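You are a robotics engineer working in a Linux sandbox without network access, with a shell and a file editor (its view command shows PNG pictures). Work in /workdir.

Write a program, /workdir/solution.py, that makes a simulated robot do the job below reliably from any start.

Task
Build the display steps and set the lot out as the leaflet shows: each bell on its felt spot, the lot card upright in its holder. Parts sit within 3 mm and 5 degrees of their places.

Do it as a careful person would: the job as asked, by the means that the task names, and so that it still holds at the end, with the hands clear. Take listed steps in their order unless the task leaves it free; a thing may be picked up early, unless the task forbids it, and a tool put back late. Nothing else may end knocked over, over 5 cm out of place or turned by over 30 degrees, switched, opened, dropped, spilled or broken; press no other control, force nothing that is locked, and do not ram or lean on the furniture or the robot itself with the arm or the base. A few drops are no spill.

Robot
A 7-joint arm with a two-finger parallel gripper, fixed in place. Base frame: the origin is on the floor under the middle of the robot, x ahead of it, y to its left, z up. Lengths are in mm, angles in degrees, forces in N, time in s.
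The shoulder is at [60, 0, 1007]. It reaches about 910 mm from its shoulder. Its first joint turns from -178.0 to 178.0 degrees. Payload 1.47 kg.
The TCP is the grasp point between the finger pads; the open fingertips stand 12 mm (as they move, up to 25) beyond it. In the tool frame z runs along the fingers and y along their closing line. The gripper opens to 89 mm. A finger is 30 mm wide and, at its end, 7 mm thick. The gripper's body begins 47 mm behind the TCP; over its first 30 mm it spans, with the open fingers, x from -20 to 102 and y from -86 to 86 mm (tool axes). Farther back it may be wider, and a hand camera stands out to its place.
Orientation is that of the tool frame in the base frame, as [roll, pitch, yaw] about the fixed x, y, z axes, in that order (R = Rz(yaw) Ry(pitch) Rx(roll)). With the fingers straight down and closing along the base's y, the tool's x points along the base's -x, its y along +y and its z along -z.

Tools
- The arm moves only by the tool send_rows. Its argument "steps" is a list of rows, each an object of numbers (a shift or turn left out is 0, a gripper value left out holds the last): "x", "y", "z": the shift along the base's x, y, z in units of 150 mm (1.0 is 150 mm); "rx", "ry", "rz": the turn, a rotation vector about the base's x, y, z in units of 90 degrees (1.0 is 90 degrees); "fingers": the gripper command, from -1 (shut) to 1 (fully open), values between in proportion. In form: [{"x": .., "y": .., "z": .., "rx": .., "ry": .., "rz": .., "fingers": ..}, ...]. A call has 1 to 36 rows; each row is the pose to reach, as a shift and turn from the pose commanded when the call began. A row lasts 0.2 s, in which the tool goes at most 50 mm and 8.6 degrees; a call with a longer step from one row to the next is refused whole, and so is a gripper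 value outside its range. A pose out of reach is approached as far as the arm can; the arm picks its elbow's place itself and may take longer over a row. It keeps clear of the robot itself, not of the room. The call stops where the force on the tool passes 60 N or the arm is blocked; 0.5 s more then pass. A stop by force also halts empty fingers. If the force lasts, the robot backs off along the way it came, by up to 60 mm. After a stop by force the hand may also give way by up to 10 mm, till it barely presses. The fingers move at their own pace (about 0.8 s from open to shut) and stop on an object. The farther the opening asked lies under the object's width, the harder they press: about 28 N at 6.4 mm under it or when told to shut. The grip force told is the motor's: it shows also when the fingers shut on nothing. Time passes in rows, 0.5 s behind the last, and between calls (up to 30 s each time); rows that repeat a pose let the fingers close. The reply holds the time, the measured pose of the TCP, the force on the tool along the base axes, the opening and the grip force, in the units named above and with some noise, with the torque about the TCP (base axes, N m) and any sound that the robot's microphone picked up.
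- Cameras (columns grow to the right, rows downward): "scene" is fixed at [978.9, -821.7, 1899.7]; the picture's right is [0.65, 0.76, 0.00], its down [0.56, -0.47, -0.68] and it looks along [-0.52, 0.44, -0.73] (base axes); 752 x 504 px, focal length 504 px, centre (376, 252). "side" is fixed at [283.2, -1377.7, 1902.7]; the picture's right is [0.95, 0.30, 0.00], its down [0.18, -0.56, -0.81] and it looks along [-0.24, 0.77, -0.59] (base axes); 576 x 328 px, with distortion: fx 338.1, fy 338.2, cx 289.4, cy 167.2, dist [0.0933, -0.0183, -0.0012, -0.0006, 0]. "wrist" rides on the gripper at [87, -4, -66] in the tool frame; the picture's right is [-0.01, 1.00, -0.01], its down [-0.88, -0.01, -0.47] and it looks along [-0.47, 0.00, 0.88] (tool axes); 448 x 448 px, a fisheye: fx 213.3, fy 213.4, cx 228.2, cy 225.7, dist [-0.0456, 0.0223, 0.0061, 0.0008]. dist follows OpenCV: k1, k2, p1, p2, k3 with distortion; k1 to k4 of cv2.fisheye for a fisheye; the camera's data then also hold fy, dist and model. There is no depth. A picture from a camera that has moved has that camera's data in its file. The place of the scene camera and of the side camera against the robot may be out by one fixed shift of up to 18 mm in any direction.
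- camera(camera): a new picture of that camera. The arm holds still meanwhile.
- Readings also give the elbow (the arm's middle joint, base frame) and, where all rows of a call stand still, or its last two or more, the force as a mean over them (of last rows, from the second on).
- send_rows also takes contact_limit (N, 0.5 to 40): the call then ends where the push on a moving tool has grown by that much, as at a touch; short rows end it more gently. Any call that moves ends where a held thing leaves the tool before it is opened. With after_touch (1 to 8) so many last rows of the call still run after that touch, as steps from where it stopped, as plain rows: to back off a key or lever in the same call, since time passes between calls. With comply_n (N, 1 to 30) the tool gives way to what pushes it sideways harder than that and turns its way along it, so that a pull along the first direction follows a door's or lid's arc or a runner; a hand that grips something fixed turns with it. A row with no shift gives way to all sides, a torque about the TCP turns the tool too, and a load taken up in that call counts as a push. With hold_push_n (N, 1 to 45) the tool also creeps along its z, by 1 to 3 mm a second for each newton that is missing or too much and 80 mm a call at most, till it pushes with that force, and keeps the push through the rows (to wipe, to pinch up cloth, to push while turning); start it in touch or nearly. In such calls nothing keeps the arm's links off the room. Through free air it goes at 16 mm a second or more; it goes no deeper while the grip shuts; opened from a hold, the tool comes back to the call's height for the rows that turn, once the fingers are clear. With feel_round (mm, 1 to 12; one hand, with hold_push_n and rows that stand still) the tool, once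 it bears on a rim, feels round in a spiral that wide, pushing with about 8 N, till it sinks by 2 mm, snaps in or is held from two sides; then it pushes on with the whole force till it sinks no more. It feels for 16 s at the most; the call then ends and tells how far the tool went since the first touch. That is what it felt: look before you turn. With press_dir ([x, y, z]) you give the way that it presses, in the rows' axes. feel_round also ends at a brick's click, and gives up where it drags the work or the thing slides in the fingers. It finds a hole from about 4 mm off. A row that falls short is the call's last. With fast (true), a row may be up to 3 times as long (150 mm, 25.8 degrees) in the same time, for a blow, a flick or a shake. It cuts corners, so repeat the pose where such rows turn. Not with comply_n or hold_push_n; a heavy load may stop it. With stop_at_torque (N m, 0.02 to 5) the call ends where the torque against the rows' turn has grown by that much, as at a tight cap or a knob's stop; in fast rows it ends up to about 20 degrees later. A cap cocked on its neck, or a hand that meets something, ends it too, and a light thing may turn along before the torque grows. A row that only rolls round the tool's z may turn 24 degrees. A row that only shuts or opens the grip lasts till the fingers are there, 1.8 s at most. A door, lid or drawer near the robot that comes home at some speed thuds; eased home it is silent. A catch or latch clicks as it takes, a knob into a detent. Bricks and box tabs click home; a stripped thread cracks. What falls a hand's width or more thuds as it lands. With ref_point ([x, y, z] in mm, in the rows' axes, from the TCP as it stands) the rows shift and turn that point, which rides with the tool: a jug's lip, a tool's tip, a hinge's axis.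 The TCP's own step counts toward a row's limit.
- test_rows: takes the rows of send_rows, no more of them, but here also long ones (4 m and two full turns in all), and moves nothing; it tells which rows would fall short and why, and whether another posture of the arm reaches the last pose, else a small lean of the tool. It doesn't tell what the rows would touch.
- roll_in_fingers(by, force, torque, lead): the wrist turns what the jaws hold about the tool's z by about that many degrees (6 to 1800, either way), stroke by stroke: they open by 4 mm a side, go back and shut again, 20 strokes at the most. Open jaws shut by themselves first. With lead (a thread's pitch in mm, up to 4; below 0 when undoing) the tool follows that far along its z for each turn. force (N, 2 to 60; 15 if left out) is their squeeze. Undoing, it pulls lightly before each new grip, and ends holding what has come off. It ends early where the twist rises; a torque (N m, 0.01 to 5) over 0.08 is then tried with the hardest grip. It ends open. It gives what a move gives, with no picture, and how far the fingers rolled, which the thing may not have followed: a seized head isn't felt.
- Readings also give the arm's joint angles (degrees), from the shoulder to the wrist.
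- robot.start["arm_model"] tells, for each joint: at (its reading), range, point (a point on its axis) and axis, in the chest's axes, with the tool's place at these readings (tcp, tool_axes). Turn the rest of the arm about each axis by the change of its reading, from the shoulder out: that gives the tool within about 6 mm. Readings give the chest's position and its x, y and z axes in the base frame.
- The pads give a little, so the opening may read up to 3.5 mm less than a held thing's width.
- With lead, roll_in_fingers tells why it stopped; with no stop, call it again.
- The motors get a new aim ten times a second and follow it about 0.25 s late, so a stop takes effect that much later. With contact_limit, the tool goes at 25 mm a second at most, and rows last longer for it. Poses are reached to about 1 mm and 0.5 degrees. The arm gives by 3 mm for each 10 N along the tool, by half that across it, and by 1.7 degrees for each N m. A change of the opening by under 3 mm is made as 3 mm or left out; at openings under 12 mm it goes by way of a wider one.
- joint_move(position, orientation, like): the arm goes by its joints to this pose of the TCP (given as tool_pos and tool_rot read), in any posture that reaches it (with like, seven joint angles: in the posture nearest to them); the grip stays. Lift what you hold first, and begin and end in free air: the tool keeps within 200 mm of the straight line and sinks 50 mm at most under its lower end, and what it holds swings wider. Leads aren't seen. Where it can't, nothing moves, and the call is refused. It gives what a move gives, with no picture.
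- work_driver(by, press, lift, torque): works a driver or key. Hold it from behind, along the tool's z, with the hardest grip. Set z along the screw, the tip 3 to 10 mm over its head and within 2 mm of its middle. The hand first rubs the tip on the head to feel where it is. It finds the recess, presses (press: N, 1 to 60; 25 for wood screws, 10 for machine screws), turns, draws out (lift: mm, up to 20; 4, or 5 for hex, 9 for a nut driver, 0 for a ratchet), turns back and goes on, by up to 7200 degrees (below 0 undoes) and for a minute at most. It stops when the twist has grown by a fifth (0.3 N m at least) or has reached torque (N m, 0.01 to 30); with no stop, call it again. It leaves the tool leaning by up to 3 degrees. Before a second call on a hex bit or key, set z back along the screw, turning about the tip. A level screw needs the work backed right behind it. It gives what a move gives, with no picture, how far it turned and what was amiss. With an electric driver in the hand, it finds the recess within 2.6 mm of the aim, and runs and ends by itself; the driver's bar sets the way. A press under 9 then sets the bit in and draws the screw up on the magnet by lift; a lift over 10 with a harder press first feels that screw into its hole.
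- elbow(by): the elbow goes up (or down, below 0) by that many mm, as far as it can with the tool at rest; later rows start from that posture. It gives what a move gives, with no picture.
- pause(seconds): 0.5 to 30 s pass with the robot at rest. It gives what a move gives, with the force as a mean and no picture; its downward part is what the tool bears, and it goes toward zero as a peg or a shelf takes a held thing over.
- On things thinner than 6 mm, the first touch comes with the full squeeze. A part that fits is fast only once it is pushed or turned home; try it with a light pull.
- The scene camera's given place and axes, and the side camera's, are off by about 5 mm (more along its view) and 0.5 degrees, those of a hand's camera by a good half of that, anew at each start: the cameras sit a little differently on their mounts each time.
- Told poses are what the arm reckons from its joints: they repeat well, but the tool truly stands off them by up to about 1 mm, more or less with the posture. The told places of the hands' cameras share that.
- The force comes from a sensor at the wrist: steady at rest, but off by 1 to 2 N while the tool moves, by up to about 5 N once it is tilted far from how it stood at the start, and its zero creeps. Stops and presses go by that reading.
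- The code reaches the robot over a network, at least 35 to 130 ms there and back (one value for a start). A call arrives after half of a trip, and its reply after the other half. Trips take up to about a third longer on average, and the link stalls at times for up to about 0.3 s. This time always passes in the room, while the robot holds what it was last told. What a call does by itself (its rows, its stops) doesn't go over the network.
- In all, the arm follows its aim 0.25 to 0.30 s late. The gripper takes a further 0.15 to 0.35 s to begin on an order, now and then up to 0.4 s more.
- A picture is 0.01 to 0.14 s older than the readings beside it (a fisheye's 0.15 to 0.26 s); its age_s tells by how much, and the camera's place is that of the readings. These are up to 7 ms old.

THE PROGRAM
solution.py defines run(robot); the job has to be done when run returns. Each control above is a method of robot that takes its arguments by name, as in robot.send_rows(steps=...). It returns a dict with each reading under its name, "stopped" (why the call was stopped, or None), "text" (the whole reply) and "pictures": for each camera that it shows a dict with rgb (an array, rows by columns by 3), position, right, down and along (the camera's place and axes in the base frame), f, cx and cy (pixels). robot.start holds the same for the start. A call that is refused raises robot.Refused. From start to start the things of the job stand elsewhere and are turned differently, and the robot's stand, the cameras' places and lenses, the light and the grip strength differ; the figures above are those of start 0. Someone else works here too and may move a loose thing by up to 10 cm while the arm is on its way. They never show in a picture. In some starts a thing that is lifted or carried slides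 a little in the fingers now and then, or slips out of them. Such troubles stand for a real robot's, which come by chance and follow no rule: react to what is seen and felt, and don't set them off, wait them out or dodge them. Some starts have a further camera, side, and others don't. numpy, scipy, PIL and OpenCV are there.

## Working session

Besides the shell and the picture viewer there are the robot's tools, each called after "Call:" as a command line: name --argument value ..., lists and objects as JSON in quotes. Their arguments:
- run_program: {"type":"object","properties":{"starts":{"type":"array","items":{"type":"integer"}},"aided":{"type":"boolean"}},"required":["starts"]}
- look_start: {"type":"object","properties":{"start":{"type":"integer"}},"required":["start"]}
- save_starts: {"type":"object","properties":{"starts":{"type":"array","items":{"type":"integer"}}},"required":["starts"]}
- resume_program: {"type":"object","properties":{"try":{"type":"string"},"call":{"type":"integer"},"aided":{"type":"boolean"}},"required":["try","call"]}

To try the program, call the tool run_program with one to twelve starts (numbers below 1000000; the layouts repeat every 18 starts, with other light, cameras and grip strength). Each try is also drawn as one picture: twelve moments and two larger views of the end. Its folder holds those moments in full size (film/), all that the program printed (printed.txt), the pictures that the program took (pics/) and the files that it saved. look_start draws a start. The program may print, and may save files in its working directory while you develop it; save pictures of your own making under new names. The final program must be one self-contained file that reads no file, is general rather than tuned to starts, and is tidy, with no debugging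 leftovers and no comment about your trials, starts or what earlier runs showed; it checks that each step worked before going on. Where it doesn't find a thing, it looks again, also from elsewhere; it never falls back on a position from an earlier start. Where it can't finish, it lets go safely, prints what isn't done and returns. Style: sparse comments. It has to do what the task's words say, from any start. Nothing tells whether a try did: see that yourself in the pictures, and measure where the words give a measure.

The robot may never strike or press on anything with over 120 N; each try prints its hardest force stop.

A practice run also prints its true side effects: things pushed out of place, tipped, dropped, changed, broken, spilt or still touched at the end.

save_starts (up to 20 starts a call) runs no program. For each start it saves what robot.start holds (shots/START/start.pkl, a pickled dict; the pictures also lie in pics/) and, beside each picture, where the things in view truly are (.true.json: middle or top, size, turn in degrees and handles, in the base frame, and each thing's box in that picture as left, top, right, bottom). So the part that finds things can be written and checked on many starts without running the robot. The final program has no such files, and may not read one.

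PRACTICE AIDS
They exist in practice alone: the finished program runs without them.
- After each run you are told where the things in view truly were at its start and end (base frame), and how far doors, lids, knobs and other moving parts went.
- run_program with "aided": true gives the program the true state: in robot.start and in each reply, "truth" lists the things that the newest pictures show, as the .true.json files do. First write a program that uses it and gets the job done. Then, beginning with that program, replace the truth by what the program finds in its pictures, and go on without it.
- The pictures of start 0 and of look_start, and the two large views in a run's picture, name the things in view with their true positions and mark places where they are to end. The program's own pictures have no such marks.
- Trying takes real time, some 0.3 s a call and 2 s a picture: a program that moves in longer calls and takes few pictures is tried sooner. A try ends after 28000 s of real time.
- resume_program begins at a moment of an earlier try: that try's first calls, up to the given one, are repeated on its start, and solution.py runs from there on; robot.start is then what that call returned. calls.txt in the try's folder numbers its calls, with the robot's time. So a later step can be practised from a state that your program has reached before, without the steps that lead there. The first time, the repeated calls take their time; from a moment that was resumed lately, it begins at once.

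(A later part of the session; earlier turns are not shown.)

```bash
cd /workdir; wc -l src/*; cat src/10_base.py src/20_arm.py src/30_models.py
```

```text
   96 src/10_base.py
  142 src/20_arm.py
  273 src/30_models.py
  159 src/40_vision.py
  154 src/50_search.py
   99 src/55_colours.py
   78 src/60_grasps.py
  225 src/70_eyes.py
  456 src/80_job.py
   12 src/90_run.py
 1694 total
"""Builds the display steps and sets out the bells and the lot card as the leaflet shows."""
import itertools

import cv2
import numpy as np
from scipy import ndimage
from scipy.optimize import linear_sum_assignment
from scipy.spatial.transform import Rotation

X, Y, Z = np.eye(3)


class Trouble(Exception):
    """A step did not work out."""


class Missing(Trouble):
    """A part is nowhere to be seen."""


class Refusal(Trouble):
    """The robot would not make a move."""


# ---------------------------------------------------------------- geometry

def unit(v):
    return v / (np.linalg.norm(v, axis=-1, keepdims=True) + 1e-12)


def wrap(angle):
    return (angle + 180) % 360 - 180


def azimuth(v):
    return float(np.degrees(np.arctan2(v[1], v[0])))


def heading(angle):
    return np.array([np.cos(np.radians(angle)), np.sin(np.radians(angle)), 0])


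def turn(vector):
    return Rotation.from_rotvec(vector, degrees=True).as_matrix()


def turn_of(matrix):
    return Rotation.from_matrix(matrix).as_rotvec(degrees=True)


def angle_between(a, b):
    return float(np.degrees(np.arccos(np.clip(unit(a) @ unit(b), -1, 1))))


def best(scored):
    """The (score, value) pair with the highest score."""
    return max(scored, key=lambda pair: pair[0])


def downward(camera_side, lean=0):
    """Fingers down with the camera toward an azimuth; lean swings the fingertips that way."""
    return turn(Z * camera_side) @ np.diag([1.0, -1, -1]) @ turn(Y * lean)


class Pose:
    def __init__(self, p=(0, 0, 0), R=None):
        self.p = np.array(p, float)
        self.R = np.eye(3) if R is None else np.array(R, float)

    def __matmul__(self, other):
        return Pose(self(other.p), self.R @ other.R)

    def __call__(self, points):
        return np.asarray(points, float) @ self.R.T + self.p

    def __add__(self, shift):
        return Pose(self.p + shift, self.R)

    def turned(self, vector, pivot):
        """The pose turned about a point that is given in its own frame."""
        R = turn(vector) @ self.R
        return Pose(self(pivot) - R @ pivot, R)

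    @property
    def inv(self):
        return Pose(-self.p @ self.R, self.R.T)

    @property
    def yaw(self):
        return azimuth(self.R[:, 0])

    @property
    def tilt(self):
        return angle_between(self.R[:, 2], Z)


# ---------------------------------------------------------------- arm

OPEN = 89.0


def fingertip(width):
    """How far the fingertips stand beyond the TCP at an opening; they swing on 55 mm links."""
    return np.sqrt(55 ** 2 - (width / 2 - 9) ** 2) - 30.3


class Kinematics:
    def __init__(self, start):
        model = start["arm_model"]
        chest = np.array(start["chest position"])
        self.zero = np.array(model["at"])
        self.limits = np.array(model["range"])
        self.points = np.array(model["point"]) + chest
        self.axes = unit(np.array(model["axis"]))
        self.tool = Pose(model["tcp"] + chest, turn(turn_of(np.array(model["tool_axes"]).T)))
        self.shoulder = self.points[0]

    def forward(self, joints):
        link, points, axes = Pose(), [], []
        for point, axis, R in zip(self.points, self.axes, turn(self.axes * (joints - self.zero)[:, None])):
            points.append(link(point))
            axes.append(link.R @ axis)
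            link = link @ Pose(point - R @ point, R)
        return link @ self.tool, np.array(points), np.array(axes)

    def bearing(self, point):
        return azimuth(point - self.shoulder)

    def solve(self, pose, joints):
        """Joint angles for a pose near the given ones, with the wrist above the tool, or None."""
        ease = np.array([1, 1, 0.3, 1, 0.3, 1, 1])
        for _ in range(16):
            tool, points, axes = self.forward(joints)
            error = np.r_[(pose.p - tool.p) / 300, np.radians(turn_of(pose.R @ tool.R.T))]
            if np.abs(error).max() < 1e-3:
                inside = np.all(np.abs(joints - self.limits.mean(1)) < np.ptp(self.limits, axis=1) / 2 - 10)
                return joints if inside and 36 < joints[3] < 160 and points[5, 2] > tool.p[2] + 40 else None
            jacobian = np.vstack([np.cross(axes, tool.p - points).T / 300, axes.T]) * ease
            step = ease * (jacobian.T @ np.linalg.solve(jacobian @ jacobian.T + 1e-4 * np.eye(6), error))
            joints = joints + np.degrees(step) * min(1, 0.4 / np.abs(step).max())
        return None

    def posture(self, *poses):
        """Elbow-up joint angles for the first pose that lead on through the others, or None."""
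        bearing = self.bearing(poses[0].p)
        roll = wrap(bearing - azimuth(poses[0].R[:, 1]) - 90)
        for swing in (0, 40, -40):
            path = [np.array([bearing - swing / 2, 25, swing, 100, 0, 55, roll])]
            while len(path) <= len(poses) and path[-1] is not None:
                path.append(self.solve(poses[len(path) - 1], path[-1]))
            if path[-1] is not None:
                return path[1]
        return None

    def within_reach(self, pose):
        """The pose, shifted toward the middle of the arm's range as far as need be."""
        middle = self.shoulder + heading(self.bearing(pose.p)) * 480
        way = unit((middle - pose.p) * [1, 1, 0])
        for shift in range(0, 400, 12):
            if self.posture(pose + way * shift) is not None:
                return pose + way * shift
        raise Trouble("a pose is out of reach")


class Arm:
    def __init__(self, robot):
        self.robot = robot
        self.kin = Kinematics(robot.start)
        self.read(robot.start)
        self.aim = self.pose

    def read(self, reply):
        self.reply = reply
        self.pose = Pose(reply["tool_pos"], Rotation.from_euler("xyz", reply["tool_rot"], degrees=True).as_matrix())
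        self.width, self.twist = reply["grip_width"], reply["wrist_torque"][2]
        self.force = np.array(reply.get("mean force", reply["contact_force"]))
        self.load = -self.force[2]

    def call(self, control, **arguments):
        try:
            self.read(getattr(self.robot, control)(**arguments))
        except self.robot.Refused as refusal:
            raise Refusal(f"a move was refused ({refusal})") from refusal
        if self.reply["stopped"]:
            self.aim = self.pose
            if "left the tool" in self.reply["stopped"]:
                raise Trouble("the part slipped out of the fingers")
            if "contact_limit" not in arguments:
                raise Trouble("the arm was stopped on its way")

    @property
    def lag(self):
        """How far the tool stands aside of its aim."""
        return (self.pose.p - self.aim.p) * [1, 1, 0]

    def send(self, poses, **options):
        """Runs through poses, one a row. False if a touch or the arm's reach ended it early."""
        for first in range(0, len(poses), 36):
            batch = poses[first:first + 36]
            rows = [np.r_[(p.p - self.aim.p) / 150, turn_of(p.R @ self.aim.R.T) / 90] for p in batch]
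            steps = [dict(zip(("x", "y", "z", "rx", "ry", "rz"), row.tolist())) for row in rows]
            self.call("send_rows", steps=steps, **options)
            if self.reply["stopped"] or "out of reach" in self.reply["text"]:
                self.aim = self.pose
                return False
            self.aim = batch[-1]
        return True

    def move(self, *goals, step=30.0, **options):
        """Goes in straight lines, by step mm a row."""
        poses, last = [], self.aim
        for goal in goals:
            shift, spin = goal.p - last.p, turn_of(goal.R @ last.R.T)
            count = int(max(np.linalg.norm(shift) / step, np.linalg.norm(spin) / 7) + 0.999)
            poses += [Pose(last.p + shift * k, turn(spin * k) @ last.R) for k in np.arange(1, count + 1) / count]
            last = goal
        return self.send(poses, **options)

    def swing(self, goal, *then):
        """Goes by the joints through free air, into a posture that also serves the poses to come."""
        joints = self.kin.posture(goal, *then)
        if joints is None:
            raise Trouble("a pose is out of reach")
        angles = Rotation.from_matrix(goal.R).as_euler("xyz", degrees=True)
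        try:
            self.call("joint_move", position=goal.p.tolist(), orientation=angles.tolist(), like=joints.tolist())
        except Refusal:
            if not self.move(goal):
                raise
        self.aim = goal

    def grip(self, width):
        self.call("send_rows", steps=[{"fingers": float(np.clip(2 * width / OPEN - 1, -1, 1))}])

    def rest(self):
        self.call("pause", seconds=0.5)


# ---------------------------------------------------------------- the kit
# Proportions of the parts in mm; their common scale is measured from the board.
# Board: origin on its top, card holder toward -y. Other parts: origin under their middle.

BOARD = dict(half_x=112, half_y=108, thick=16, mortise_y=(-36, 74), mortise=(6.3, 15.3),
             holder_y=-91.2, holder=(46, 9, 10), slot=(36, 1.7))
SPAN = 84  # from the middle to a cheek
TENON = 12
CHEEK_X = 6  # half of its thickness
CHEEK_Y = 22  # the cheek's middle on the board
RISERS = (-84, -28, 28)
STEPS = (40, 74, 108)
DOWELS = (-56, 0, 56)
DOWEL = (2.7, 10)  # radius, height
NOTCH = (68.5, 75.5, 83)  # for the brace: from y, to y, floor
BRACE = (100, 3, 48.5)
SLOT = 6.8
TREAD = (100, 26, 9)
HOLE = 3.9
FELT = (52, 21.7, 0.4)  # spacing, radius, thickness
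CARD = (35, 1, 50)
COCKED = [  # the card with one corner in the slot and the other on the holder
    Pose((side * shift, 0, 4.8), turn(Y * -side * 8)) for side in (1, -1) for shift in (1, 3, 5, 7, 9, 11)]
COUNTS = dict(cheek=2, tread=3)
TUMBLES = dict(  # turns from which a fallen part is looked for
    cheek=[Y * roll for roll in (-90, -42, -12, 12, 42, 90)], brace=[X * 15, X * 70, X * 90, X * 110],
    tread=[X * 0, X * 25, Y * 18])
BELLS = dict(  # outlines as (height, radius)
    knob=((0, 16.6), (3, 15.4), (10, 13.7), (18, 12.1), (24, 10.3), (27, 4.2), (31, 5.5), (34, 6.5), (40, 6.5), (43.5, 3.5)),
    enamel=((0, 16.9), (3.7, 16.8), (16, 14.3), (22.7, 13.2), (30, 5.3), (31, 5), (54.6, 5.9), (59, 5.6), (63.5, 2.9)),
    tall=((0, 19.4), (2, 18.6), (6, 17), (14, 14.4), (24, 12.9), (30, 11.3), (34, 7.6), (36, 4.6), (42, 4.5), (55.5, 6.3),
          (67, 6.4), (75, 5.1), (80.4, 5.1), (83.7, 4.1)))
# Leaflet: origin at the middle of its plan, x to the right, y up the sheet.
SHEET = (-310, 110, -45, 252)
PLAN = 0.319  # the plan's scale


def box_edges(lo, hi, bottom=False):
    """Edges as (end, end, one face, other face); a face is its normal times its width."""
    lo, hi = np.array(lo, float), np.array(hi, float)
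    size, edges = hi - lo, []
    for axis in range(3):
        i, j = (axis + 1) % 3, (axis + 2) % 3
        for si, sj in itertools.product((-1, 1), repeat=2):
            a = lo.copy()
            a[i], a[j] = (lo, hi)[si > 0][i], (lo, hi)[sj > 0][j]
            b = a.copy()
            b[axis] = hi[axis]
            if bottom or b[2] > lo[2]:
                edges.append((a, b, np.eye(3)[i] * si * size[j], np.eye(3)[j] * sj * size[i]))
    return edges


def outline(corners):
    corners = np.array(corners, float)
    return [(a, b, Z * 99, Z * 99) for a, b in zip(corners, np.roll(corners, -1, 0))]


def rectangle(x, y, z, half_x, half_y):
    return outline([(x + i * half_x, y + j * half_y, z) for i, j in ((-1, -1), (1, -1), (1, 1), (-1, 1))])


def circle(x, y, z, radius, count):
    radius /= np.cos(np.pi / count)
    return outline([(x, y, z) + radius * heading(360 * k / count) for k in range(count)])


def plate_edges(profile, along, across, half):
    """Edges of an upright plate with an anticlockwise (along, z) profile."""
    points = [along * a + Z * z for a, z in profile]
    sides = [b - a for a, b in zip(points, points[1:] + points[:1])]
    faces = [along * (d @ Z) - Z * (d @ along) for d in sides]
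    edges = []
    for k, (a, d) in enumerate(zip(points, sides)):
        edges.append((a - across * half, a + across * half, faces[k - 1], faces[k]))
        for side in (across, -across):
            edges.append((a + side * half, a + d + side * half, side * 40, unit(faces[k]) * 2 * half))
    return edges


class Shape:
    """Points along a part's edges, boxes that fill it, and the feet of its dowels."""

    def __init__(self, edges, boxes, scale, spacing=3.0, dowels=()):
        rows = []
        for a, b, first, second in edges:
            length = np.linalg.norm(b - a)
            count = max(int(length / spacing), 1 if first @ second > 0 else 8)
            for k in (np.arange(count) + 0.5) / count - 0.5:
                rows.append(((a + b) / 2 + unit(b - a) * k * (length - 1.2), unit(b - a), first, second))
        self.points, self.tangents, *self.faces = np.array(rows).transpose(1, 0, 2)
        self.points = self.points * scale
        self.boxes = np.array(boxes, float) * scale
        self.dowels, self.scale = np.array(dowels) * scale, scale

    def seen_from(self, eye, focal):
        """Points and tangents of the edges that face the eye and do not merge with a neighbour."""
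        sight = eye - self.points
        widths = np.array([(face * sight).sum(1) for face in self.faces]) * focal / (sight ** 2).sum(1)
        keep = (widths.max(0) > 0) & ((widths.min(0) <= 0) | (widths.min(0) > 3))
        points, tangents = [self.points[keep]], [self.tangents[keep]]
        radius, height = np.array(DOWEL) * self.scale
        for foot in self.dowels:
            if np.linalg.norm(eye - foot) < focal * radius / 2.5:
                side = azimuth(eye - foot)
                for angle, level in [(a, k) for a in (-90, 90) for k in (0.2, 0.4, 0.6, 0.8)]:
                    points.append([foot + heading(side + angle) * radius + Z * height * level])
                    tangents.append([Z])
                for angle in range(-60, 61, 20):
                    out = heading(side + angle) * radius
                    points.append([foot + out, foot - out + Z * height])
                    tangents.append([heading(side + angle + 90)] * 2)
        return np.vstack(points), np.vstack(tangents)

    def level_edges(self):
        keep = (np.abs(self.tangents[:, 2]) < 0.1) & (np.maximum(self.faces[0][:, 2], self.faces[1][:, 2]) > 0)
        return self.points[keep], self.tangents[keep]

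    def hides(self, eye, points):
        return blocked(eye, points, self.boxes + [[0.3], [-0.3]])


class Bell:
    """A body of revolution; its edges are its outline as seen from the eye."""

    def __init__(self, kind, scale):
        self.kind = kind
        self.heights, self.radii = np.array(BELLS[kind], float).T * scale
        self.shoulder = self.heights[self.radii > 8 * scale].max()
        sizes = (0.8 * self.radii[0], 8), (0.6 * self.radii[0], self.shoulder), (5, self.heights[-1])
        self.boxes = np.array([((-r, -r, 0), (r, r, z)) for r, z in sizes])
        self.points = np.array([heading(a) * r + Z * z for z, r in zip(self.heights, self.radii) for a in range(0, 360, 30)])
        lying = Pose(R=turn(Y * dict(knob=104, enamel=101, tall=100)[kind]))
        self.lying = lying + (-self.heights[-1] / 3, 0, -lying(self.points)[:, 2].min())

    def seen_from(self, eye, focal):
        z, r = np.r_[0, self.heights, self.heights[-1]], np.r_[0, self.radii, 0]
        dz, dr = np.diff(z), np.diff(r)
        outward = np.array([heading(a) for a in np.arange(0, 360, 7.5)])
        facing = dz[:, None] * (outward @ eye - r[:-1, None]) > (dr * (eye[2] - z[:-1]))[:, None]
        convex = dr[:-1] * dz[1:] > dz[:-1] * dr[1:]
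        ring, spoke = np.nonzero((facing[:-1] != facing[1:]) & convex[:, None])
        keep = (self.radii[ring] > 9) | (spoke % 2 == 0)
        ring, spoke = ring[keep], spoke[keep]
        points = [outward[spoke] * self.radii[ring, None] + Z * self.heights[ring, None]]
        tangents = [np.cross(Z, outward[spoke])]
        height = np.arange(1.1, z[-1], 2.5)
        part = np.searchsorted(z, height) - 1
        radius, flare = np.interp(height, z, r), dr[part] / dz[part]
        cosine = (radius + flare * (eye[2] - height)) / (np.hypot(*eye[:2]) + 1e-9)
        height, radius, flare, cosine = (a[np.abs(cosine) < 1, None] for a in (height, radius, flare, cosine))
        for side in (-90, 90):
            out = cosine * heading(azimuth(eye)) + np.sqrt(1 - cosine ** 2) * heading(azimuth(eye) + side)
            points.append(out * radius + Z * height)
            tangents.append(unit(np.cross(out - Z * flare, eye - points[-1])))
        return np.vstack(points), np.vstack(tangents)

    def level_edges(self):
        top = self.heights[-1]
        rings = [(z, np.interp(z, self.heights, self.radii)) for z in (1, 12, 20, *np.arange(top - 4, 0.6 * top, -8))]
        marks = [(heading(a) * r + Z * z, heading(a + 90)) for z, r in rings for a in range(0, 360, 6 if z < 5 else 15)]
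        return np.array(marks).transpose(1, 0, 2)

    def hides(self, eye, points):
        probes = points[:, None] + unit(eye - points)[:, None] * np.arange(4, 90, 4.0)[:, None]
        radius = np.interp(probes[..., 2], self.heights, self.radii, left=0, right=0)
        return (np.hypot(probes[..., 0], probes[..., 1]) < radius - 0.3).any(1)


def blocked(eye, points, boxes):
    """Which sight lines from the eye to the points cross one of the boxes."""
    cuts = (boxes[None] - eye) / (points - eye + 1e-9)[:, None, None]
    enter, leave = cuts.min(2).max(2), cuts.max(2).min(2)
    return ((enter < leave) & (enter < 1) & (leave > 0)).any(1)


def board_shape(scale):
    b = BOARD
    hx, hy, hz = b["holder"]
    boxes = [((-b["half_x"], -b["half_y"], -b["thick"]), (b["half_x"], b["half_y"], 0)),
             ((-hx, b["holder_y"] - hy, 0), (hx, b["holder_y"] + hy, hz))]
    edges = box_edges(*boxes[0]) + box_edges(*boxes[1]) + rectangle(0, b["holder_y"], hz, *b["slot"])
    for x, y in itertools.product((-SPAN, SPAN), b["mortise_y"]):
        edges += rectangle(x, y, 0, *b["mortise"]) * 2
    return Shape(edges, boxes, scale)


def cheek_shape(scale):
    (y0, y1, y2), (z0, z1, z2), (n0, n1, floor) = RISERS, STEPS, NOTCH
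    tenons = [(y - CHEEK_Y + dy, z) for y in BOARD["mortise_y"] for dy, z in ((-15, TENON), (-15, 0), (15, 0), (15, TENON))]
    profile = [(y0, TENON), *tenons, (-y0, TENON), (-y0, z2), (n1, z2), (n1, floor), (n0, floor), (n0, z2),
               (y2, z2), (y2, z1), (y1, z1), (y1, z0), (y0, z0)]
    blocks = [(y0, -y0, TENON, z0), (y1, -y0, TENON, z1), (y2, -y0, TENON, floor), (y2, n0, z1, z2), (n1, -y0, z1, z2)]
    boxes = [((-CHEEK_X, a, c), (CHEEK_X, b, d)) for a, b, c, d in blocks]
    boxes += [((-2, y - 2, z), (2, y + 2, z + DOWEL[1])) for y, z in zip(DOWELS, STEPS)]
    return Shape(plate_edges(profile, Y, X, CHEEK_X), boxes, scale, dowels=[(0, y, z) for y, z in zip(DOWELS, STEPS)])


def brace_shape(scale):
    x, y, z = BRACE
    inner, outer = SPAN - SLOT, SPAN + SLOT
    right = [(inner, 0), (inner, z / 2), (outer, z / 2), (outer, 0), (x, 0), (x, z)]
    profile = right + [(-a, b) for a, b in right[::-1]]
    boxes = [((a, -y, c), (b, y, z)) for a, b, c in ((-inner, inner, 0), (-x, x, z / 2), (-x, -outer, 0), (outer, x, 0))]
    return Shape(plate_edges(profile, X, Y, y), boxes, scale, spacing=5.0)


def tread_shape(scale):
    x, y, z = TREAD
    box = ((-x, -y, 0), (x, y, z))
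    edges = box_edges(*box)
    for k in (-1, 0, 1):
        edges += circle(k * FELT[0], 0, z + FELT[2], FELT[1], 40)
    for k in (-1, 1):
        edges += circle(k * SPAN, 0, z, HOLE, 12)
    return Shape(edges, [box], scale)


def card_shape(scale):
    x, y, z = CARD
    box = ((-x, -y, 0), (x, y, z))
    return Shape(box_edges(*box), [box], scale)


def leaflet_shape(plan_only=False):
    x0, x1, y0, y1 = SHEET
    edges = rectangle(0, 0, 0, BOARD["half_x"] * PLAN, BOARD["half_y"] * PLAN) * 3
    if not plan_only:
        edges += rectangle((x0 + x1) / 2, (y0 + y1) / 2, 0, (x1 - x0) / 2, (y1 - y0) / 2)
    return Shape(edges, [((x0, y0, -3), (x1, y1, 0))], 1.0, spacing=4.0)


def shape_of(kind, scale):
    if kind in BELLS:
        return Bell(kind, scale)
    return dict(board=board_shape, cheek=cheek_shape, brace=brace_shape, tread=tread_shape, card=card_shape)[kind](scale)


class Thing:
    """A thing in the room; its riders are the parts set on it."""

    def __init__(self, name, shape, pose, support=0.0):
        self.name, self.shape, self.pose, self.support = name, shape, pose, support
        self.kind = name.split()[-1]
        self.riders = []
        self.askew = False  # after a fall it may rest on anything

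    @property
    def points(self):
        return self.pose(self.shape.points)

    @property
    def foot(self):
        return min(self.pose.p[2], self.points[:, 2].min())

    @property
    def slope(self):
        return 90 - angle_between(self.pose.R[:, 0], Z)

    @property
    def fallen(self):
        return self.pose.tilt > 45

    @property
    def seen(self):
        return self.support > (0.22 if self.name.startswith("nickel") else 0.48)

    def move_to(self, pose):
        for rider in self.riders:
            rider.pose = pose @ self.pose.inv @ rider.pose
        self.pose = pose
```

```bash
cd /workdir; cat src/40_vision.py src/50_search.py src/60_grasps.py
```

```text
# ---------------------------------------------------------------- pictures

CONTRAST = 0.04  # at which an edge counts half


def sample(image, pixels):
    flat = pixels.reshape(-1, 2).astype(np.float32)
    padded = np.pad(flat, ((0, -len(flat) % 512 + 512), (0, 0))).reshape(-1, 512, 2)
    values = cv2.remap(image, padded, None, cv2.INTER_LINEAR)
    return values.reshape(len(padded) * 512, -1)[:len(flat)].reshape(pixels.shape[:-1] + image.shape[2:])


class View:
    """A picture of the hand camera. mount holds the correction of its told place."""

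    def __init__(self, picture, tool, width, mount):
        self.rgb = picture["rgb"].astype(np.float32)
        self.smooth = cv2.GaussianBlur(self.rgb, (0, 0), 0.7)
        axes = np.c_[picture["right"], picture["down"], picture["along"]]
        self.told = Pose(picture["position"], turn(turn_of(axes)))
        self.focal = np.array([picture["f"], picture["fy"]])
        self.centre = np.array([picture["cx"], picture["cy"]])
        self.lens = np.r_[picture["dist"][::-1], 1]
        self.tool, self.width, self.mount = tool, width, mount

    @property
    def pose(self):
        return self.told @ self.mount

    def project(self, points):
        local = self.pose.inv(points)
        radius = np.hypot(local[..., 0], local[..., 1]) + 1e-9
        angle = np.arctan2(radius, local[..., 2])
        return local[..., :2] * (angle * np.polyval(self.lens, angle ** 2) / radius)[..., None] * self.focal + self.centre

    def shows(self, points):
        """Which points lie in the picture and are not behind the gripper."""
        flat = points.reshape(-1, 3)
        size = np.array(self.rgb.shape[1::-1])
        pixels = self.project(flat)
        inside = np.linalg.norm(pixels - self.centre, axis=1) < 0.5 * size[0] - 4
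        inside &= np.all(np.abs(pixels - size / 2) < size / 2 - 6, axis=1)
        eye, local = self.tool.inv(self.pose.p), self.tool.inv(flat[inside])
        half, tip = self.width / 2, fingertip(self.width)
        hand = [((-60, -90, -120), (28, 90, -45.5))]
        for inner, outer, begin, end in ((-1, 12, 36, -1.5), (3, 18, 90, 12), (3, 44, 90, 36)):
            for y0, y1 in ((half + inner, half + outer), (-half - outer, -half - inner)):
                hand.append(((-17, y0, tip - begin), (17, y1, tip - end)))
        inside[inside] = ~blocked(eye, local, np.array(hand, float))
        return inside.reshape(points.shape[:-1])


def visible_edges(view, thing, others):
    eye, edges = view.pose.p, []
    for part in [thing] + [rider for rider in thing.riders if rider.kind in JOINTS]:
        local_eye = part.pose.inv(eye)
        points, tangents = part.shape.seen_from(local_eye, view.focal[0])
        keep = ~part.shape.hides(local_eye, points)
        points, tangents = part.pose(points[keep]), tangents[keep] @ part.pose.R.T
        keep = view.shows(points) & ~covered(eye, points, [t for t in others if t is not part])
        edges.append(np.array([points[keep], tangents[keep]]))
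    return np.concatenate(edges, 1)


def covered(eye, points, things):
    hidden = np.zeros(len(points), bool)
    for thing in things:
        back = thing.pose.inv
        hidden |= blocked(back(eye), back(points), thing.shape.boxes + [[-1, -1, 0], [1, 1, -1]])
    return hidden


def measure_edges(view, points, tangents, reach, contrast=CONTRAST):
    """For each edge point: the offset in px to the picture's edge, its strength, and px per mm of a shift."""
    pixels = view.project(points)
    jacobian = np.stack([view.project(points + axis * 0.1) - pixels for axis in (X, Y, Z)], -1) / 0.1
    along = unit((jacobian * tangents[:, None]).sum(-1))
    normal = along[:, ::-1] * [1, -1]
    offsets = np.arange(-reach - 1, reach + 1.01, 0.5)
    line = pixels[:, None] + normal[:, None] * offsets[:, None]
    profile = sum(sample(view.smooth, line + along[:, None] * k) for k in (-1.3, 0, 1.3)) / 3
    change = (profile[:, 2:] - profile[:, :-2]) / (profile.mean(1, keepdims=True) + 25)
    grey = change.mean(-1)
    slope = np.sqrt(grey ** 2 + 2 * ((change - grey[..., None]) ** 2).sum(-1))
    before, here, after = slope[:, :-2], slope[:, 1:-1], slope[:, 2:]
    offsets = offsets[2:-2]
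    merit = (here >= before) * (here > after) * here / (here + 0.1) * np.exp(-(offsets / reach) ** 2)
    pick = np.arange(len(points)), merit.argmax(1)
    fine = 0.25 * (before[pick] - after[pick]) / np.minimum(before[pick] - 2 * here[pick] + after[pick], -1e-9)
    strength = (merit[pick] > 0) * here[pick] ** 2 / (here[pick] ** 2 + contrast ** 2)
    return offsets[pick[1]] + np.clip(fine, -0.5, 0.5), strength, (jacobian * normal[:, :, None]).sum(1)


FLAT = (30, 30, 0, 0, 0, 20)  # freedom of a fit: mm along and degrees about the base's x, y, z
LEVEL = (30, 30, 10, 0, 0, 20)
UPRIGHT = (30, 30, 0, 0, 0, 0)
LOOSE = (30, 30, 20, 15, 15, 15)


def robust_step(jacobian, offsets, strength, tolerance, spread, gone):
    """Least squares that shrugs off stray edges; spread holds the parameters near where they began."""
    hold = np.diag(1 / (np.asarray(spread, float) ** 2 + 1e-10))
    step = np.zeros(jacobian.shape[1])
    for width in (2, 1.4, 1, 1):
        weight = strength / (1 + ((offsets - jacobian @ step) / (tolerance * width)) ** 2) ** 2
        weighted = jacobian.T * weight
        step = np.linalg.solve(weighted @ jacobian + hold, weighted @ offsets - hold @ gone)
    return step


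def fit(thing, views, freedom, others=(), reaches=(6, 4, 3, 2, 2), frame=None):
    """Moves a thing onto its edges in the views, as freely as allowed along and about the frame's axes."""
    frame, gone = frame or Pose(thing.pose.p), np.zeros(6)
    for reach in reaches:
        rows = []
        for view in views:
            points, tangents = visible_edges(view, thing, others)
            offsets, strength, gain = measure_edges(view, points, tangents, reach)
            rows.append(np.c_[gain @ frame.R, np.radians(np.cross(points - frame.p, gain)) @ frame.R, offsets, strength])
        rows = np.vstack(rows)
        step = robust_step(rows[:, :6], rows[:, 6], rows[:, 7], reach / 2.5, freedom, gone)
        gone += step
        thing.move_to(frame @ Pose(step[:3], turn(step[3:])) @ frame.inv @ thing.pose)
    return support(thing, views, others)


def support(thing, views, others=(), contrast=CONTRAST):
    """The share of a thing's visible edges that the views confirm."""
    found, expected = 0, 0
    for view in views:
        offsets, strength, _ = measure_edges(view, *visible_edges(view, thing, others), 3, contrast)
        found += (strength * np.exp(-(offsets / 1.2) ** 2)).sum()
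        expected += len(offsets)
    return found / max(expected, 20)


def calibrate(board, scale, views, reaches, loose=1.0):
    """Fits the board's pose, the kit's scale and the camera's place on the hand together."""
    mount = views[0].mount
    spread = np.r_[30, 30, 30, 0, 0, 20, 0.1, loose * np.array([3, 3, 5, 0.4, 0.4, 0.4])]
    gone = np.r_[np.zeros(7), mount.p, turn_of(mount.R)]
    for reach in reaches:
        rows = []
        for view in views:
            points, tangents = visible_edges(view, board, ())
            offsets, strength, gain = measure_edges(view, points, tangents, reach)
            arm, eye = points - board.pose.p, view.pose
            rows.append(np.c_[gain, np.radians(np.cross(arm, gain)), (arm * gain).sum(1), -gain @ eye.R,
                              -np.radians(np.cross(points - eye.p, gain)) @ eye.R, offsets, strength])
        rows = np.vstack(rows)
        step = robust_step(rows[:, :13], rows[:, 13], rows[:, 14], reach / 2.5, spread, gone)
        gone += step
        scale *= 1 + step[6]
        board.pose, board.shape = Pose(board.pose.p + step[:3], turn(step[3:6]) @ board.pose.R), board_shape(scale)
        mount.p, mount.R = mount(step[7:10]), mount.R @ turn(step[10:])
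    board.support = support(board, views)
    return scale


# ---------------------------------------------------------------- finding things

def edge_field(image):
    """The direction of edges as a doubled angle; its length tells how clear they are."""
    log = np.log(image + 25)
    grey = log.mean(2, keepdims=True)
    channels = np.concatenate([grey, 1.8 * (log - grey)], 2)
    gy, gx = np.gradient(channels, axis=(0, 1))
    tensor = np.stack([(gx * gx - gy * gy).sum(2), (2 * gx * gy).sum(2), (gx * gx + gy * gy).sum(2)], 2)
    return tensor[..., :2] / (0.5 * tensor[..., 2:] + 0.5 * cv2.dilate(tensor[..., 2], None)[..., None] + 0.03 ** 2)


def shade_field(image):
    """How much brighter or darker than its surroundings each place is."""
    grey = np.log(image.mean(2) + 15)
    return np.tanh(2 * (grey - cv2.GaussianBlur(grey, (0, 0), 14)))[..., None]


class Map:
    """Views laid on level planes around a place; what truly lies at a plane's height agrees in all of them."""

    def __init__(self, views, centre, half, cell):
        self.views, self.cell = views, cell
        self.corner = np.r_[np.asarray(centre)[:2] - half, 0]
        self.size = int(2 * half / cell / 4) * 4

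    def images(self, height):
        steps = (np.arange(self.size // 4) * 4 + 1.5) * self.cell
        points = self.corner + Z * height + X * steps[:, None] + Y * steps[:, None, None]
        for view in self.views:
            seen = cv2.erode(view.shows(points).astype(np.float32), None)
            pixels, seen = (cv2.resize(a, (self.size, self.size)) for a in (view.project(points), seen))
            yield sample(view.smooth, pixels), seen[..., None]

    def field(self, height, kind):
        total, count = 0, 0
        for image, seen in self.images(height):
            total, count = total + kind(image) * seen, count + seen
        return (total / np.maximum(count, min(1.5, len(self.views)))).astype(np.float32)

    def agreement(self, height):
        fields = [edge_field(image) * seen for image, seen in self.images(height)]
        return sum((a * b).mean() for a, b in itertools.combinations(fields, 2))

    def match(self, base, points, weights, kind, yaws):
        """The best score and yaw at each place, for marks whose weights(yaw) are compared with a field."""
        levels = np.round(points[:, 2] / 3)
        fields = {k: self.field(base + points[levels == k, 2].mean(), kind) for k in set(levels)}
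        top, top_yaw = np.full((2, self.size, self.size), -9.0)
        for yaw in yaws:
            cells = np.round(points @ turn(Z * yaw).T / self.cell).astype(int)[:, 1::-1]
            middle, marks, score = np.abs(cells).max(0), weights(yaw) / len(points), 0
            for level, field in fields.items():
                kernel = np.zeros((*(2 * middle + 1), field.shape[2]), np.float32)
                np.add.at(kernel, tuple((cells + middle)[levels == level].T), marks[levels == level])
                for image, part in zip(cv2.split(field), cv2.split(kernel)):
                    score = score + cv2.filter2D(image, -1, part, borderType=cv2.BORDER_CONSTANT)
            top_yaw[score > top] = yaw
            top = np.maximum(top, score)
        return top, top_yaw

    def peaks(self, score, yaws, base, count, apart):
        rows, columns = np.nonzero(score == ndimage.maximum_filter(score, int(2 * apart / self.cell) + 1))
        order = np.argsort(-score[rows, columns])[:count]
        return [Pose(self.corner + (c * self.cell, r * self.cell, base), turn(Z * yaws[r, c]))
                for r, c in zip(rows[order], columns[order])]

    def candidates(self, shape, base, yaws, count, apart=20, rest=None):
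        """Likely poses of a shape: upright by its level edges, in another rest by its outline from above."""
        if rest is None:
            rest, (points, tangents) = Pose(), shape.level_edges()
        else:
            eye = rest.inv(Z * 300)
            points, tangents = shape.seen_from(eye, 200)
            keep = ~shape.hides(eye, points) & (np.abs(tangents @ rest.R[2]) < 0.9)
            points, tangents = rest(points[keep]), tangents[keep] @ rest.R.T

        def weights(yaw):
            doubled = 2 * (np.arctan2(tangents[:, 1], tangents[:, 0]) + np.radians(yaw + 90))
            return np.c_[np.cos(doubled), np.sin(doubled)]

        scores = self.match(base, points, weights, edge_field, yaws)
        return [pose @ rest for pose in self.peaks(*scores, base, count, apart)]


def find(name, shape, area, base, yaws, count, others):
    """Fitted candidates for a part that stands upright."""
    for pose in area.candidates(shape, base, yaws, count):
        thing = Thing(name, shape, pose)
        thing.support = fit(thing, area.views, (30, 30, 1, 0, 0, 20), others, (4, 3, 2, 2))
        yield thing


def find_tumbled(name, shape, area, levels, others):
    """Fitted candidates for a part that may lie or lean anyhow."""
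    for tumble, base in itertools.product(TUMBLES[name], levels.max() + np.array([-12, 2])):
        points = shape.points @ turn(tumble).T
        rest = Pose(-np.r_[points.mean(0)[:2], points[:, 2].min()], turn(tumble))
        for pose in area.candidates(shape, base, range(0, 360, 4), 3, 12, rest):
            thing = Thing(name, shape, pose)
            thing.support = fit(thing, area.views, LOOSE, others, (10, 8, 6, 5, 4, 3, 2, 2), Pose(thing.points.mean(0)))
            thing.askew = thing.pose.tilt > 2.5 or np.abs(levels - thing.pose.p[2]).min() > 2.5
            if not thing.askew:
                thing.pose = Pose(thing.pose.p, turn(Z * thing.pose.yaw))
            if thing.support > 0.62:
                yield thing


def settle(thing, levels, views, others):
    """Puts a thing on the level that it fits best; the first is preferred."""
    before, tried = support(thing, views, others), []
    for thing.pose in [thing.pose + Z * (level - thing.foot) for level in levels]:
        tried.append((fit(thing, views, FLAT, others, (4, 3, 2, 2)) - 0.06 * bool(tried), thing.pose))
    score, thing.pose = best(tried)
    thing.support += score - before


def work_height(views, centre):
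    """The height at which the views agree best."""
    eye = np.mean([view.pose.p[2] for view in views])
    coarse = max(eye - np.geomspace(250, 800, 45), key=lambda z: Map(views, centre, eye - z, (eye - z) / 75).agreement(z))
    return max(coarse + np.arange(-15, 16, 3), key=Map(views, centre, 400, 3).agreement)


def find_board(views):
    """The board and the kit's scale, before anything about the place is known."""
    centre = np.mean([view.pose.p for view in views], 0)
    height, found = work_height(views, centre), []
    for guess in (0.93, 0.99):
        for pose in Map(views, centre, 600, 3.5).candidates(board_shape(guess), height + 4, np.arange(0, 360, 3), 2, 60):
            for quarter in (0, 90, 180, 270):
                board = Thing("board", board_shape(guess), pose @ Pose(R=turn(Z * quarter)))
                found.append((board, calibrate(board, guess, views, (6, 5, 4, 3, 2), loose=0)))
    return max(found, key=lambda pair: pair[0].support)


def find_leaflet(views, centre, table):
    """Finds the sheet by the two dark pictures on the white of its lowest row."""
    slope = Pose(R=turn(X * 60))
    grid = np.array([(x, y, 0) for x in range(-288, 95, 6) for y in (-26, -13, 0, 13, 26)], float)
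    dark = (np.abs(grid[:, 0]) < 34) | ((np.abs(grid[:, 0] + 202) < 22) & (grid[:, 1] < 5))
    light = (np.abs(grid[:, 0]) > 41) & (np.abs(grid[:, 0] + 202) > 42)
    weights = (light * np.where(np.abs(grid[:, 0]) < 70, 2, 0.6) - 2 * dark)[:, None]
    area, base = Map(views, centre, 700, 4), table - slope(Y * SHEET[2])[2]
    scores = area.match(base, slope(grid), lambda yaw: weights, shade_field, azimuth(centre) - np.arange(0, 180, 2))
    found = []
    for pose in area.peaks(*scores, base, 4, 40):
        leaflet = Thing("leaflet", leaflet_shape(), pose @ slope)
        fit(leaflet, views, FLAT, (), (8, 6, 4))
        leaflet.support = fit(leaflet, views, LEVEL, (), (4, 3, 2))
        found.append(leaflet)
    return max(found, key=lambda thing: thing.support)


# ---------------------------------------------------------------- grasps

HOLDS = dict(  # y and z of the fingertips, side of the camera, width between the pads
    cheek=((38, 73, -90, 12), (38, 73, 90, 12), (56, 82, 0, 56), (56, 82, 180, 56)),
    brace=((0, 26, 0, 6),), tread=((0, -5, 0, 52),), card=((0, 29, 0, 2), (0, 34, 0, 2), (0, 39, 0, 2)),
    knob=((0, 28.5, 0, 13.5),), enamel=((0, 38, 0, 11.5),), tall=((0, 52, 0, 13.5),))
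LEANS = (0, 10, -10, 15, -15, 20, -20, 25, -25, 30, 35, 40)
FINGER = ((7, 0), (12, 17), (18, 39), (32, 48), (46, 58))  # thickness from a distance behind the tip on
STAND_UP = ((0, 85), (-8, 85), (8, 85), (0, 75), (-8, 75), (-8, 68))  # leans to take a fallen bell and to set it down
SIDEWAYS = (85, 75, 65, 55, 50)  # leans to stand a fallen cheek up
FLATWAYS = (  # leans and holds to carry it flat, by a tenon or by its top step
    ((90, -90, 70, -70), [(y, -20.5, side, 30) for y in (52, -58) for side in (0, 180)]),
    ((105, 120, 135), HOLDS["cheek"][2:]),
    ((130, -130), [(y, -15.5, side, 30) for y in (52, -58) for side in (0, 180)]))
PARKING = (26, 20, 0)  # where on the board it is left to be taken anew
EDGEWAYS = ((0, -6, 0, BRACE[2]), (0, -6, 180, BRACE[2]))  # holds for a brace that lies flat
EASEL = [  # its poses against the top step of the cheeks, from where it can be taken by its faces
    Pose((11.4, CHEEK_Y + RISERS[2], STEPS[2] - TENON), turn(X * -tilt))
    @ Pose((0, -BRACE[1], -18.5 / np.sin(np.radians(tilt)))) for tilt in (30, 37, 44)]
BODY = (((-38, 0, -200), (40, 60, -47)), ((0, 0, -110), (110, 30, -52)), ((-55, 0, -300), (55, 60, -150)))
SLACK = dict(tread=7, card=14)  # of the open fingers
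DEPTHS = dict(cheek=TENON, brace=BRACE[2], tread=11, card=BOARD["holder"][2])  # of the joints
JOINTS = dict(  # how high a part may be felt to stand when it is in, and its play along the pads
    cheek=(4.5, 0.7), brace=(9, 1.1), tread=(4, 1.3))
SLIDE = dict(  # how freely a held part is refitted along the pads, downward and about the closing line; its longest slide
    cheek=(0.3, 2, 2, 32), brace=(1, 2, 0.15, 7), tread=(1, 2, 2, 11), card=(0, 0, 0, 0))


def turns_of(kind):
    """The turns about its upright axis that leave a part looking the same."""
    return range(0, 360, 15) if kind in BELLS else (0,) if kind == "cheek" else (0, 180)


def alike(kind, pose):
    return [pose @ Pose(R=turn(Z * angle)) for angle in turns_of(kind)]


class Grasp:
    """The tool's pose in a part's frame."""

    def __init__(self, kind, hold, lean, scale):
        y, z, side, width = hold
        self.width, self.lean = width * scale, lean
        self.opening = self.width + SLACK.get(kind, 16)
        self.squeeze = self.width - 10 if width > 20 else 0
        self.feel = 18 if kind == "tread" or hold in EDGEWAYS else 0  # this last stretch is found by touch
        self.pad = Z * (fingertip(self.width) - 12)
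        R = downward(side, lean)
        self.pose = Pose((0, y * scale, z * scale + (15 if abs(lean) > 60 else 12)) - R @ self.pad, R)
        if hold in EDGEWAYS:
            self.pose = Pose(Z * self.width / 2, turn(X * 90)) @ self.pose
        if kind == "cheek" and abs(lean) > 45:  # the fingertips end at its far face
            self.pose += X * np.sign(R[0, 2]) * (CHEEK_X - np.abs(R[0]) @ (15, 0, 12))

    def frame(self, tool):
        """An upright frame between the pads, y along the closing line."""
        return Pose(tool(self.pad), turn(Z * (azimuth(tool.R[:, 1]) - 90)))


def upward(tool):
    """The steepest way up between the pads."""
    return unit(Z - tool.R[:, 1] * tool.R[2, 1])


def clearance(tool, opening, things):
    """The least distance between the hand and the things; the board counts as a floor under the hand's body."""
    board, *others = things
    half, tip = opening / 2, fingertip(opening)
    hand = [((-15, 0, -47), (15, half + reach, tip - end)) for reach, end in FINGER]
    hand = np.array(hand + list(BODY))
    holder = board.points[board.points[:, 2] > board.pose.p[2] + 3]
    points = tool.inv(np.vstack([holder] + [thing.points for thing in others]))[:, None]
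    points[..., 1] = np.abs(points[..., 1])
    corners = [corner for (x0, _, z0), (x1, y, z1) in BODY for corner in itertools.product((x0, x1), (-y, y), (z0, z1))]
    height = tool(corners)[:, 2].min() - holder[:, 2].max()
    return min(height, np.linalg.norm(points - np.clip(points, hand[:, 0], hand[:, 1]), axis=2).min())
```

```bash
cd /workdir; cat src/70_eyes.py
```

```text
# ---------------------------------------------------------------- the table

class Scene:
    """What the hand camera has found out about the table."""

    def __init__(self, robot, arm):
        self.robot, self.arm, self.kin = robot, arm, arm.kin
        self.mount = Pose()
        self.camera = arm.pose.inv(robot.start["pictures"]["wrist"]["position"])
        self.board = self.scale = self.plan = self.white = None
        self.things, self.last_seen, self.trays = [], {}, {}

    def loose(self, name=None):
        return [t for t in self.things if t.kind in HOLDS and t not in self.board.riders and name in (None, t.name)]

    def lacks(self, name):
        return sum(t.name == name for t in self.things) < COUNTS.get(name, 1)

    def forget(self, thing):
        self.things.remove(thing)
        self.last_seen[thing.name] = thing.pose.p

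    def over_board(self, thing):
        return np.abs(self.board.pose.inv(thing.pose.p)[:2]).max() < BOARD["half_y"] * self.scale

    def levels(self, kind):
        """The heights that a part may stand on, the usual one first and the board's last."""
        usual = (-1.8, -9.6) if kind == "tread" else (-9.6,)
        return self.board.pose.p[2] + np.array([*usual, -BOARD["thick"], 0]) * self.scale

    # -------- moving and looking

    def travel(self, goal, *then, load=None):
        """Goes to a pose, or to a place above it, over the top of all that is near the way."""
        arm, kin = self.arm, self.kin
        ends = [(kin.bearing(p), np.linalg.norm((p - kin.shoulder)[:2])) for p in (arm.aim.p, goal.p)]
        way = np.array([kin.shoulder + heading(bearing) * radius for bearing, radius in np.linspace(*ends, 12)])
        hang = -min((arm.pose.inv(load.points) @ end.R[2]).min() for end in (arm.aim, goal)) if load else 0
        margin, width = (90, 330) if min(arm.aim.tilt, goal.tilt) < 120 else (35, 150)
        height = -np.inf
        for points in (t.points for t in self.things if t is not load and t.kind != "leaflet"):
            if np.linalg.norm((points[:, None] - way)[..., :2], axis=2).min() < width:
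                height = max(height, points[:, 2].max() + margin + max(hang, 30))
        if arm.aim.p[2] < height - 5:
            arm.move(kin.within_reach(arm.aim + Z * (height - arm.aim.p[2])))
        arm.swing(kin.within_reach(goal + Z * max(0, height - goal.p[2])), goal, *then)

    def look(self):
        self.arm.rest()
        picture = self.robot.camera(camera="wrist")["pictures"]["wrist"]
        return View(picture, self.arm.pose, self.arm.width, self.mount)

    def look_from(self, eye, side, lean):
        R = downward(side, lean)
        goal = self.kin.within_reach(Pose(eye - R @ self.camera, R))
        while self.things and clearance(goal, OPEN, self.things) < 30:
            goal = self.kin.within_reach(goal + Z * 15)
        self.travel(goal)
        self.arm.move(goal)
        return self.look()

    def overview(self, bearings=(0, 30, 60)):
        return [self.look_from(self.kin.shoulder + heading(b) * 500 + Z * 190, b, 25) for b in bearings]

    def look_around(self, centre, height, radius=70, phase=0):
        bearing = self.kin.bearing(centre)
        middle = np.r_[centre[:2], self.board.pose.p[2] + height] - heading(bearing) * 25
        return [self.look_from(middle + heading(bearing + phase + a) * radius, bearing, 22) for a in (-110, 0, 110)]

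    def face(self, seat):
        """A slanting view of a place on the board from its front."""
        bearing = self.kin.bearing(seat.p)
        return self.look_from(seat((0, -100, 175)), bearing + np.clip(wrap(seat.yaw - 90 - bearing), -145, 145), 0)

    # -------- the first look

    def survey(self):
        self.arm.grip(OPEN)
        for bearings in ((0, 30, 60), (50, 25, -10), (0, -30, -60), (60, 90, 120)):
            views = self.overview(bearings)
            if self.measure_board(views):
                break
        else:
            raise Trouble("the board was not found")
        self.read_leaflet(views)
        area = Map(views, self.board.pose.p, 600, 2.5)
        for kind in ("cheek", "tread", "tall"):
            self.spot(kind, area)
        for tray, kinds in (("bells", BELLS), ("treads", ["tread"])):
            places = [t.pose.p for t in self.things if t.kind in kinds]
            if places:
                self.trays[tray] = np.median(places, 0)
        if "bells" in self.trays:
            views = self.look_around(self.trays["bells"], 260)
            self.things = [t for t in self.things if t.kind not in BELLS]
            self.spot("tall", Map(views, self.trays["bells"], 240, 1.5))

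    def measure_board(self, views):
        """Finds the board, and calibrates the camera and the kit's scale on it."""
        self.mount.p, self.mount.R = np.zeros(3), np.eye(3)
        self.board, self.scale = find_board(views)
        if self.board.support < 0.5:
            return False
        centre = self.board.pose.p
        bearing = self.kin.bearing(centre)
        close = [self.look_from(centre + heading(bearing + side) * out + Z * height, bearing + side, lean)
                 for side, lean, out, height in ((-120, 0, 80, 200), (-80, 35, -30, 200), (0, -15, 110, 170),
                                                 (0, 20, 0, 200), (80, 35, -30, 200), (120, 0, 80, 200))]
        self.scale = calibrate(self.board, self.scale, views + close, (8, 6, 4, 3, 2, 2, 2))
        return min(support(self.board, [view]) for view in close) > 0.55

    def read_leaflet(self, views):
        centre = self.board.pose.p
        for back, height in ((170, 230), (140, 200), (200, 260)):
            leaflet = find_leaflet(views, centre, centre[2] - BOARD["thick"] * self.scale)
            front = azimuth(leaflet.pose.R[:, 2])
            self.things = [self.board, leaflet]
            views = views + [self.look_from(leaflet.pose.p + heading(front) * back + Z * height, front + 180, 35)]
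            fit(leaflet, views, LEVEL, (), (4, 3, 2))
            plan = Thing("plan", leaflet_shape(plan_only=True), leaflet.pose)
            if fit(plan, views[-1:], (2, 2, 2, 0, 0, 0), (), (3, 2, 2)) > 0.7:
                self.plan, self.white, misfit = read_plan(views[-1], plan)
                if misfit < 0.35:
                    return
        raise Trouble("the leaflet could not be read")

    # -------- keeping track

    def in_sight(self, thing, views):
        """Whether at least two of the views show most of a thing's upper part."""
        points, others = thing.points, [t for t in self.things if t is not thing]
        points = points[points[:, 2] >= points[:, 2].mean()]
        return sum((v.shows(points) & ~covered(v.pose.p, points, others)).mean() > 0.55 for v in views) >= 2

    def has_room(self, thing):
        middle = thing.points.mean(0)
        return np.linalg.norm((middle - self.kin.shoulder)[:2]) < 880 and all(
            np.linalg.norm(t.points.mean(0) - middle) > 20 and np.linalg.norm(t.points - middle, axis=1).min() > 10
            for t in self.things)

    def spot(self, kind, area):
        """Adds the parts of a kind (for a bell, all bells) that are missing and show in an area."""
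        levels = self.levels(kind)
        if kind in BELLS:
            names = [name for row in self.plan for name in row if self.lacks(name)]
            floors = [(area, levels[0])] + [(Map(area.views, t.pose.p, 130, 1.5), t.points[:, 2].max())
                                            for t in self.board.riders if t.kind == "tread"]
            found = [bell for kind, floor in itertools.product(sorted({name.split()[1] for name in names}), floors)
                     for bell in bell_candidates(Bell(kind, self.scale), *floor, self.things, bool(self.last_seen))]
            found = name_bells(names, filter(self.has_room, found), area.views, self.things, self.white)
        else:
            yaws = np.arange(0, 360 / len(turns_of(kind)), dict(brace=1.5, tread=2).get(kind, 3))
            shape = shape_of(kind, self.scale)
            found = list(find(kind, shape, area, levels[0], yaws, 25 if kind == "card" else 8, self.things))
            if kind in TUMBLES and kind in self.last_seen:
                found += find_tumbled(kind, shape, Map(area.views, self.last_seen[kind], 260, 2.5), levels, self.things)
        needed = 0.4 if kind in BELLS else 0.62 if kind == "card" and kind in self.last_seen else 0.56
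        for thing in sorted(found, key=lambda t: -t.support):
            if self.lacks(thing.name) and self.has_room(thing) and self.in_sight(thing, area.views):
                if not (thing.fallen or thing.askew) and thing.foot < levels.max():
                    settle(thing, levels[-1:] if self.over_board(thing) else levels[:-1], area.views, self.things)
                if thing.support > needed:
                    self.things.append(thing)

    def search(self, name):
        """Looks for a part where it or its tray was last seen, then all over the table."""
        kind = name.split()[-1]
        tray = self.trays.get("bells" if kind in (*BELLS, "cheek") else "treads", self.board.pose.p)
        centre = self.last_seen.get(name, tray)
        self.arm.grip(OPEN)
        for centre, height, phase in ((centre, 260, 0), (None, 0, 0), (tray, 290, 60), (centre, 220, 180)):
            gone = []
            if centre is None:
                area = Map(self.overview(), self.board.pose.p, 600, 2.5)
            else:
                area = Map(self.look_around(centre, height, phase=phase), centre, 260, 1.5)
                gone = [t for t in self.loose() if self.in_sight(t, area.views)
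                        and support(t, area.views, self.things) < (0.2 if t.kind in BELLS else 0.4)]
            for thing in gone:
                self.forget(thing)
            for wanted in [name] + [t.name for t in gone]:
                if self.lacks(wanted):
                    self.spot(wanted.split()[-1], area)
            if not self.lacks(name):
                return
        if not self.loose(name):
            raise Missing(f"the {name} was not found")

    def confirm(self, thing, views):
        """Refits a thing near its known place. False if the newest view does not show it there."""
        before, tried = thing.pose, []
        freedom = LOOSE if thing.askew else (30, 30, 0.1, 0, 0, 20)
        for reaches in ((3, 2, 2), (8, 6, 4, 3, 2, 2)):
            thing.move_to(before)
            tried.append((fit(thing, views, freedom, self.things, reaches), thing.pose))
        thing.move_to(best(tried)[1])
        thing.support = support(thing, views[-1:], self.things)
        if not thing.seen:
            thing.move_to(before)
        return thing.seen

    def lean_of(self, card, seat, views, faults=()):
        """Fits the card as it may lean in its slot, seated or in one of the faulty poses."""
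        pivot, tried = seat + Z * 5, []
        for lean, fault in itertools.product((-6, -3, 0, 3, 6), (Pose(), *faults)):
            card.pose = pivot @ Pose(R=turn(X * lean)) @ fault @ pivot.inv @ seat
            tried.append((fit(card, views, (1, 0.2, 0, 5, 0, 0.2), self.things, (3, 2, 2), pivot), card.pose))
        card.support, card.pose = best(tried)
        return card.pose.tilt

    def follow_board(self, view):
        """Refits the board with all that is on it; finds it anew if it has been moved."""
        if self.confirm(self.board, [view]):
            return
        before, tried = self.board.pose, []
        area = Map([view], before.p, 280, 2)
        for pose in area.candidates(self.board.shape, before.p[2], before.yaw + np.arange(-60, 61, 2), 8):
            self.board.move_to(pose)
            if self.confirm(self.board, [view]):
                tried.append((self.board.support, self.board.pose))
        self.board.move_to(best(tried)[1] if tried else before)
        if not tried:
            raise Trouble("the board is not where it was")
```

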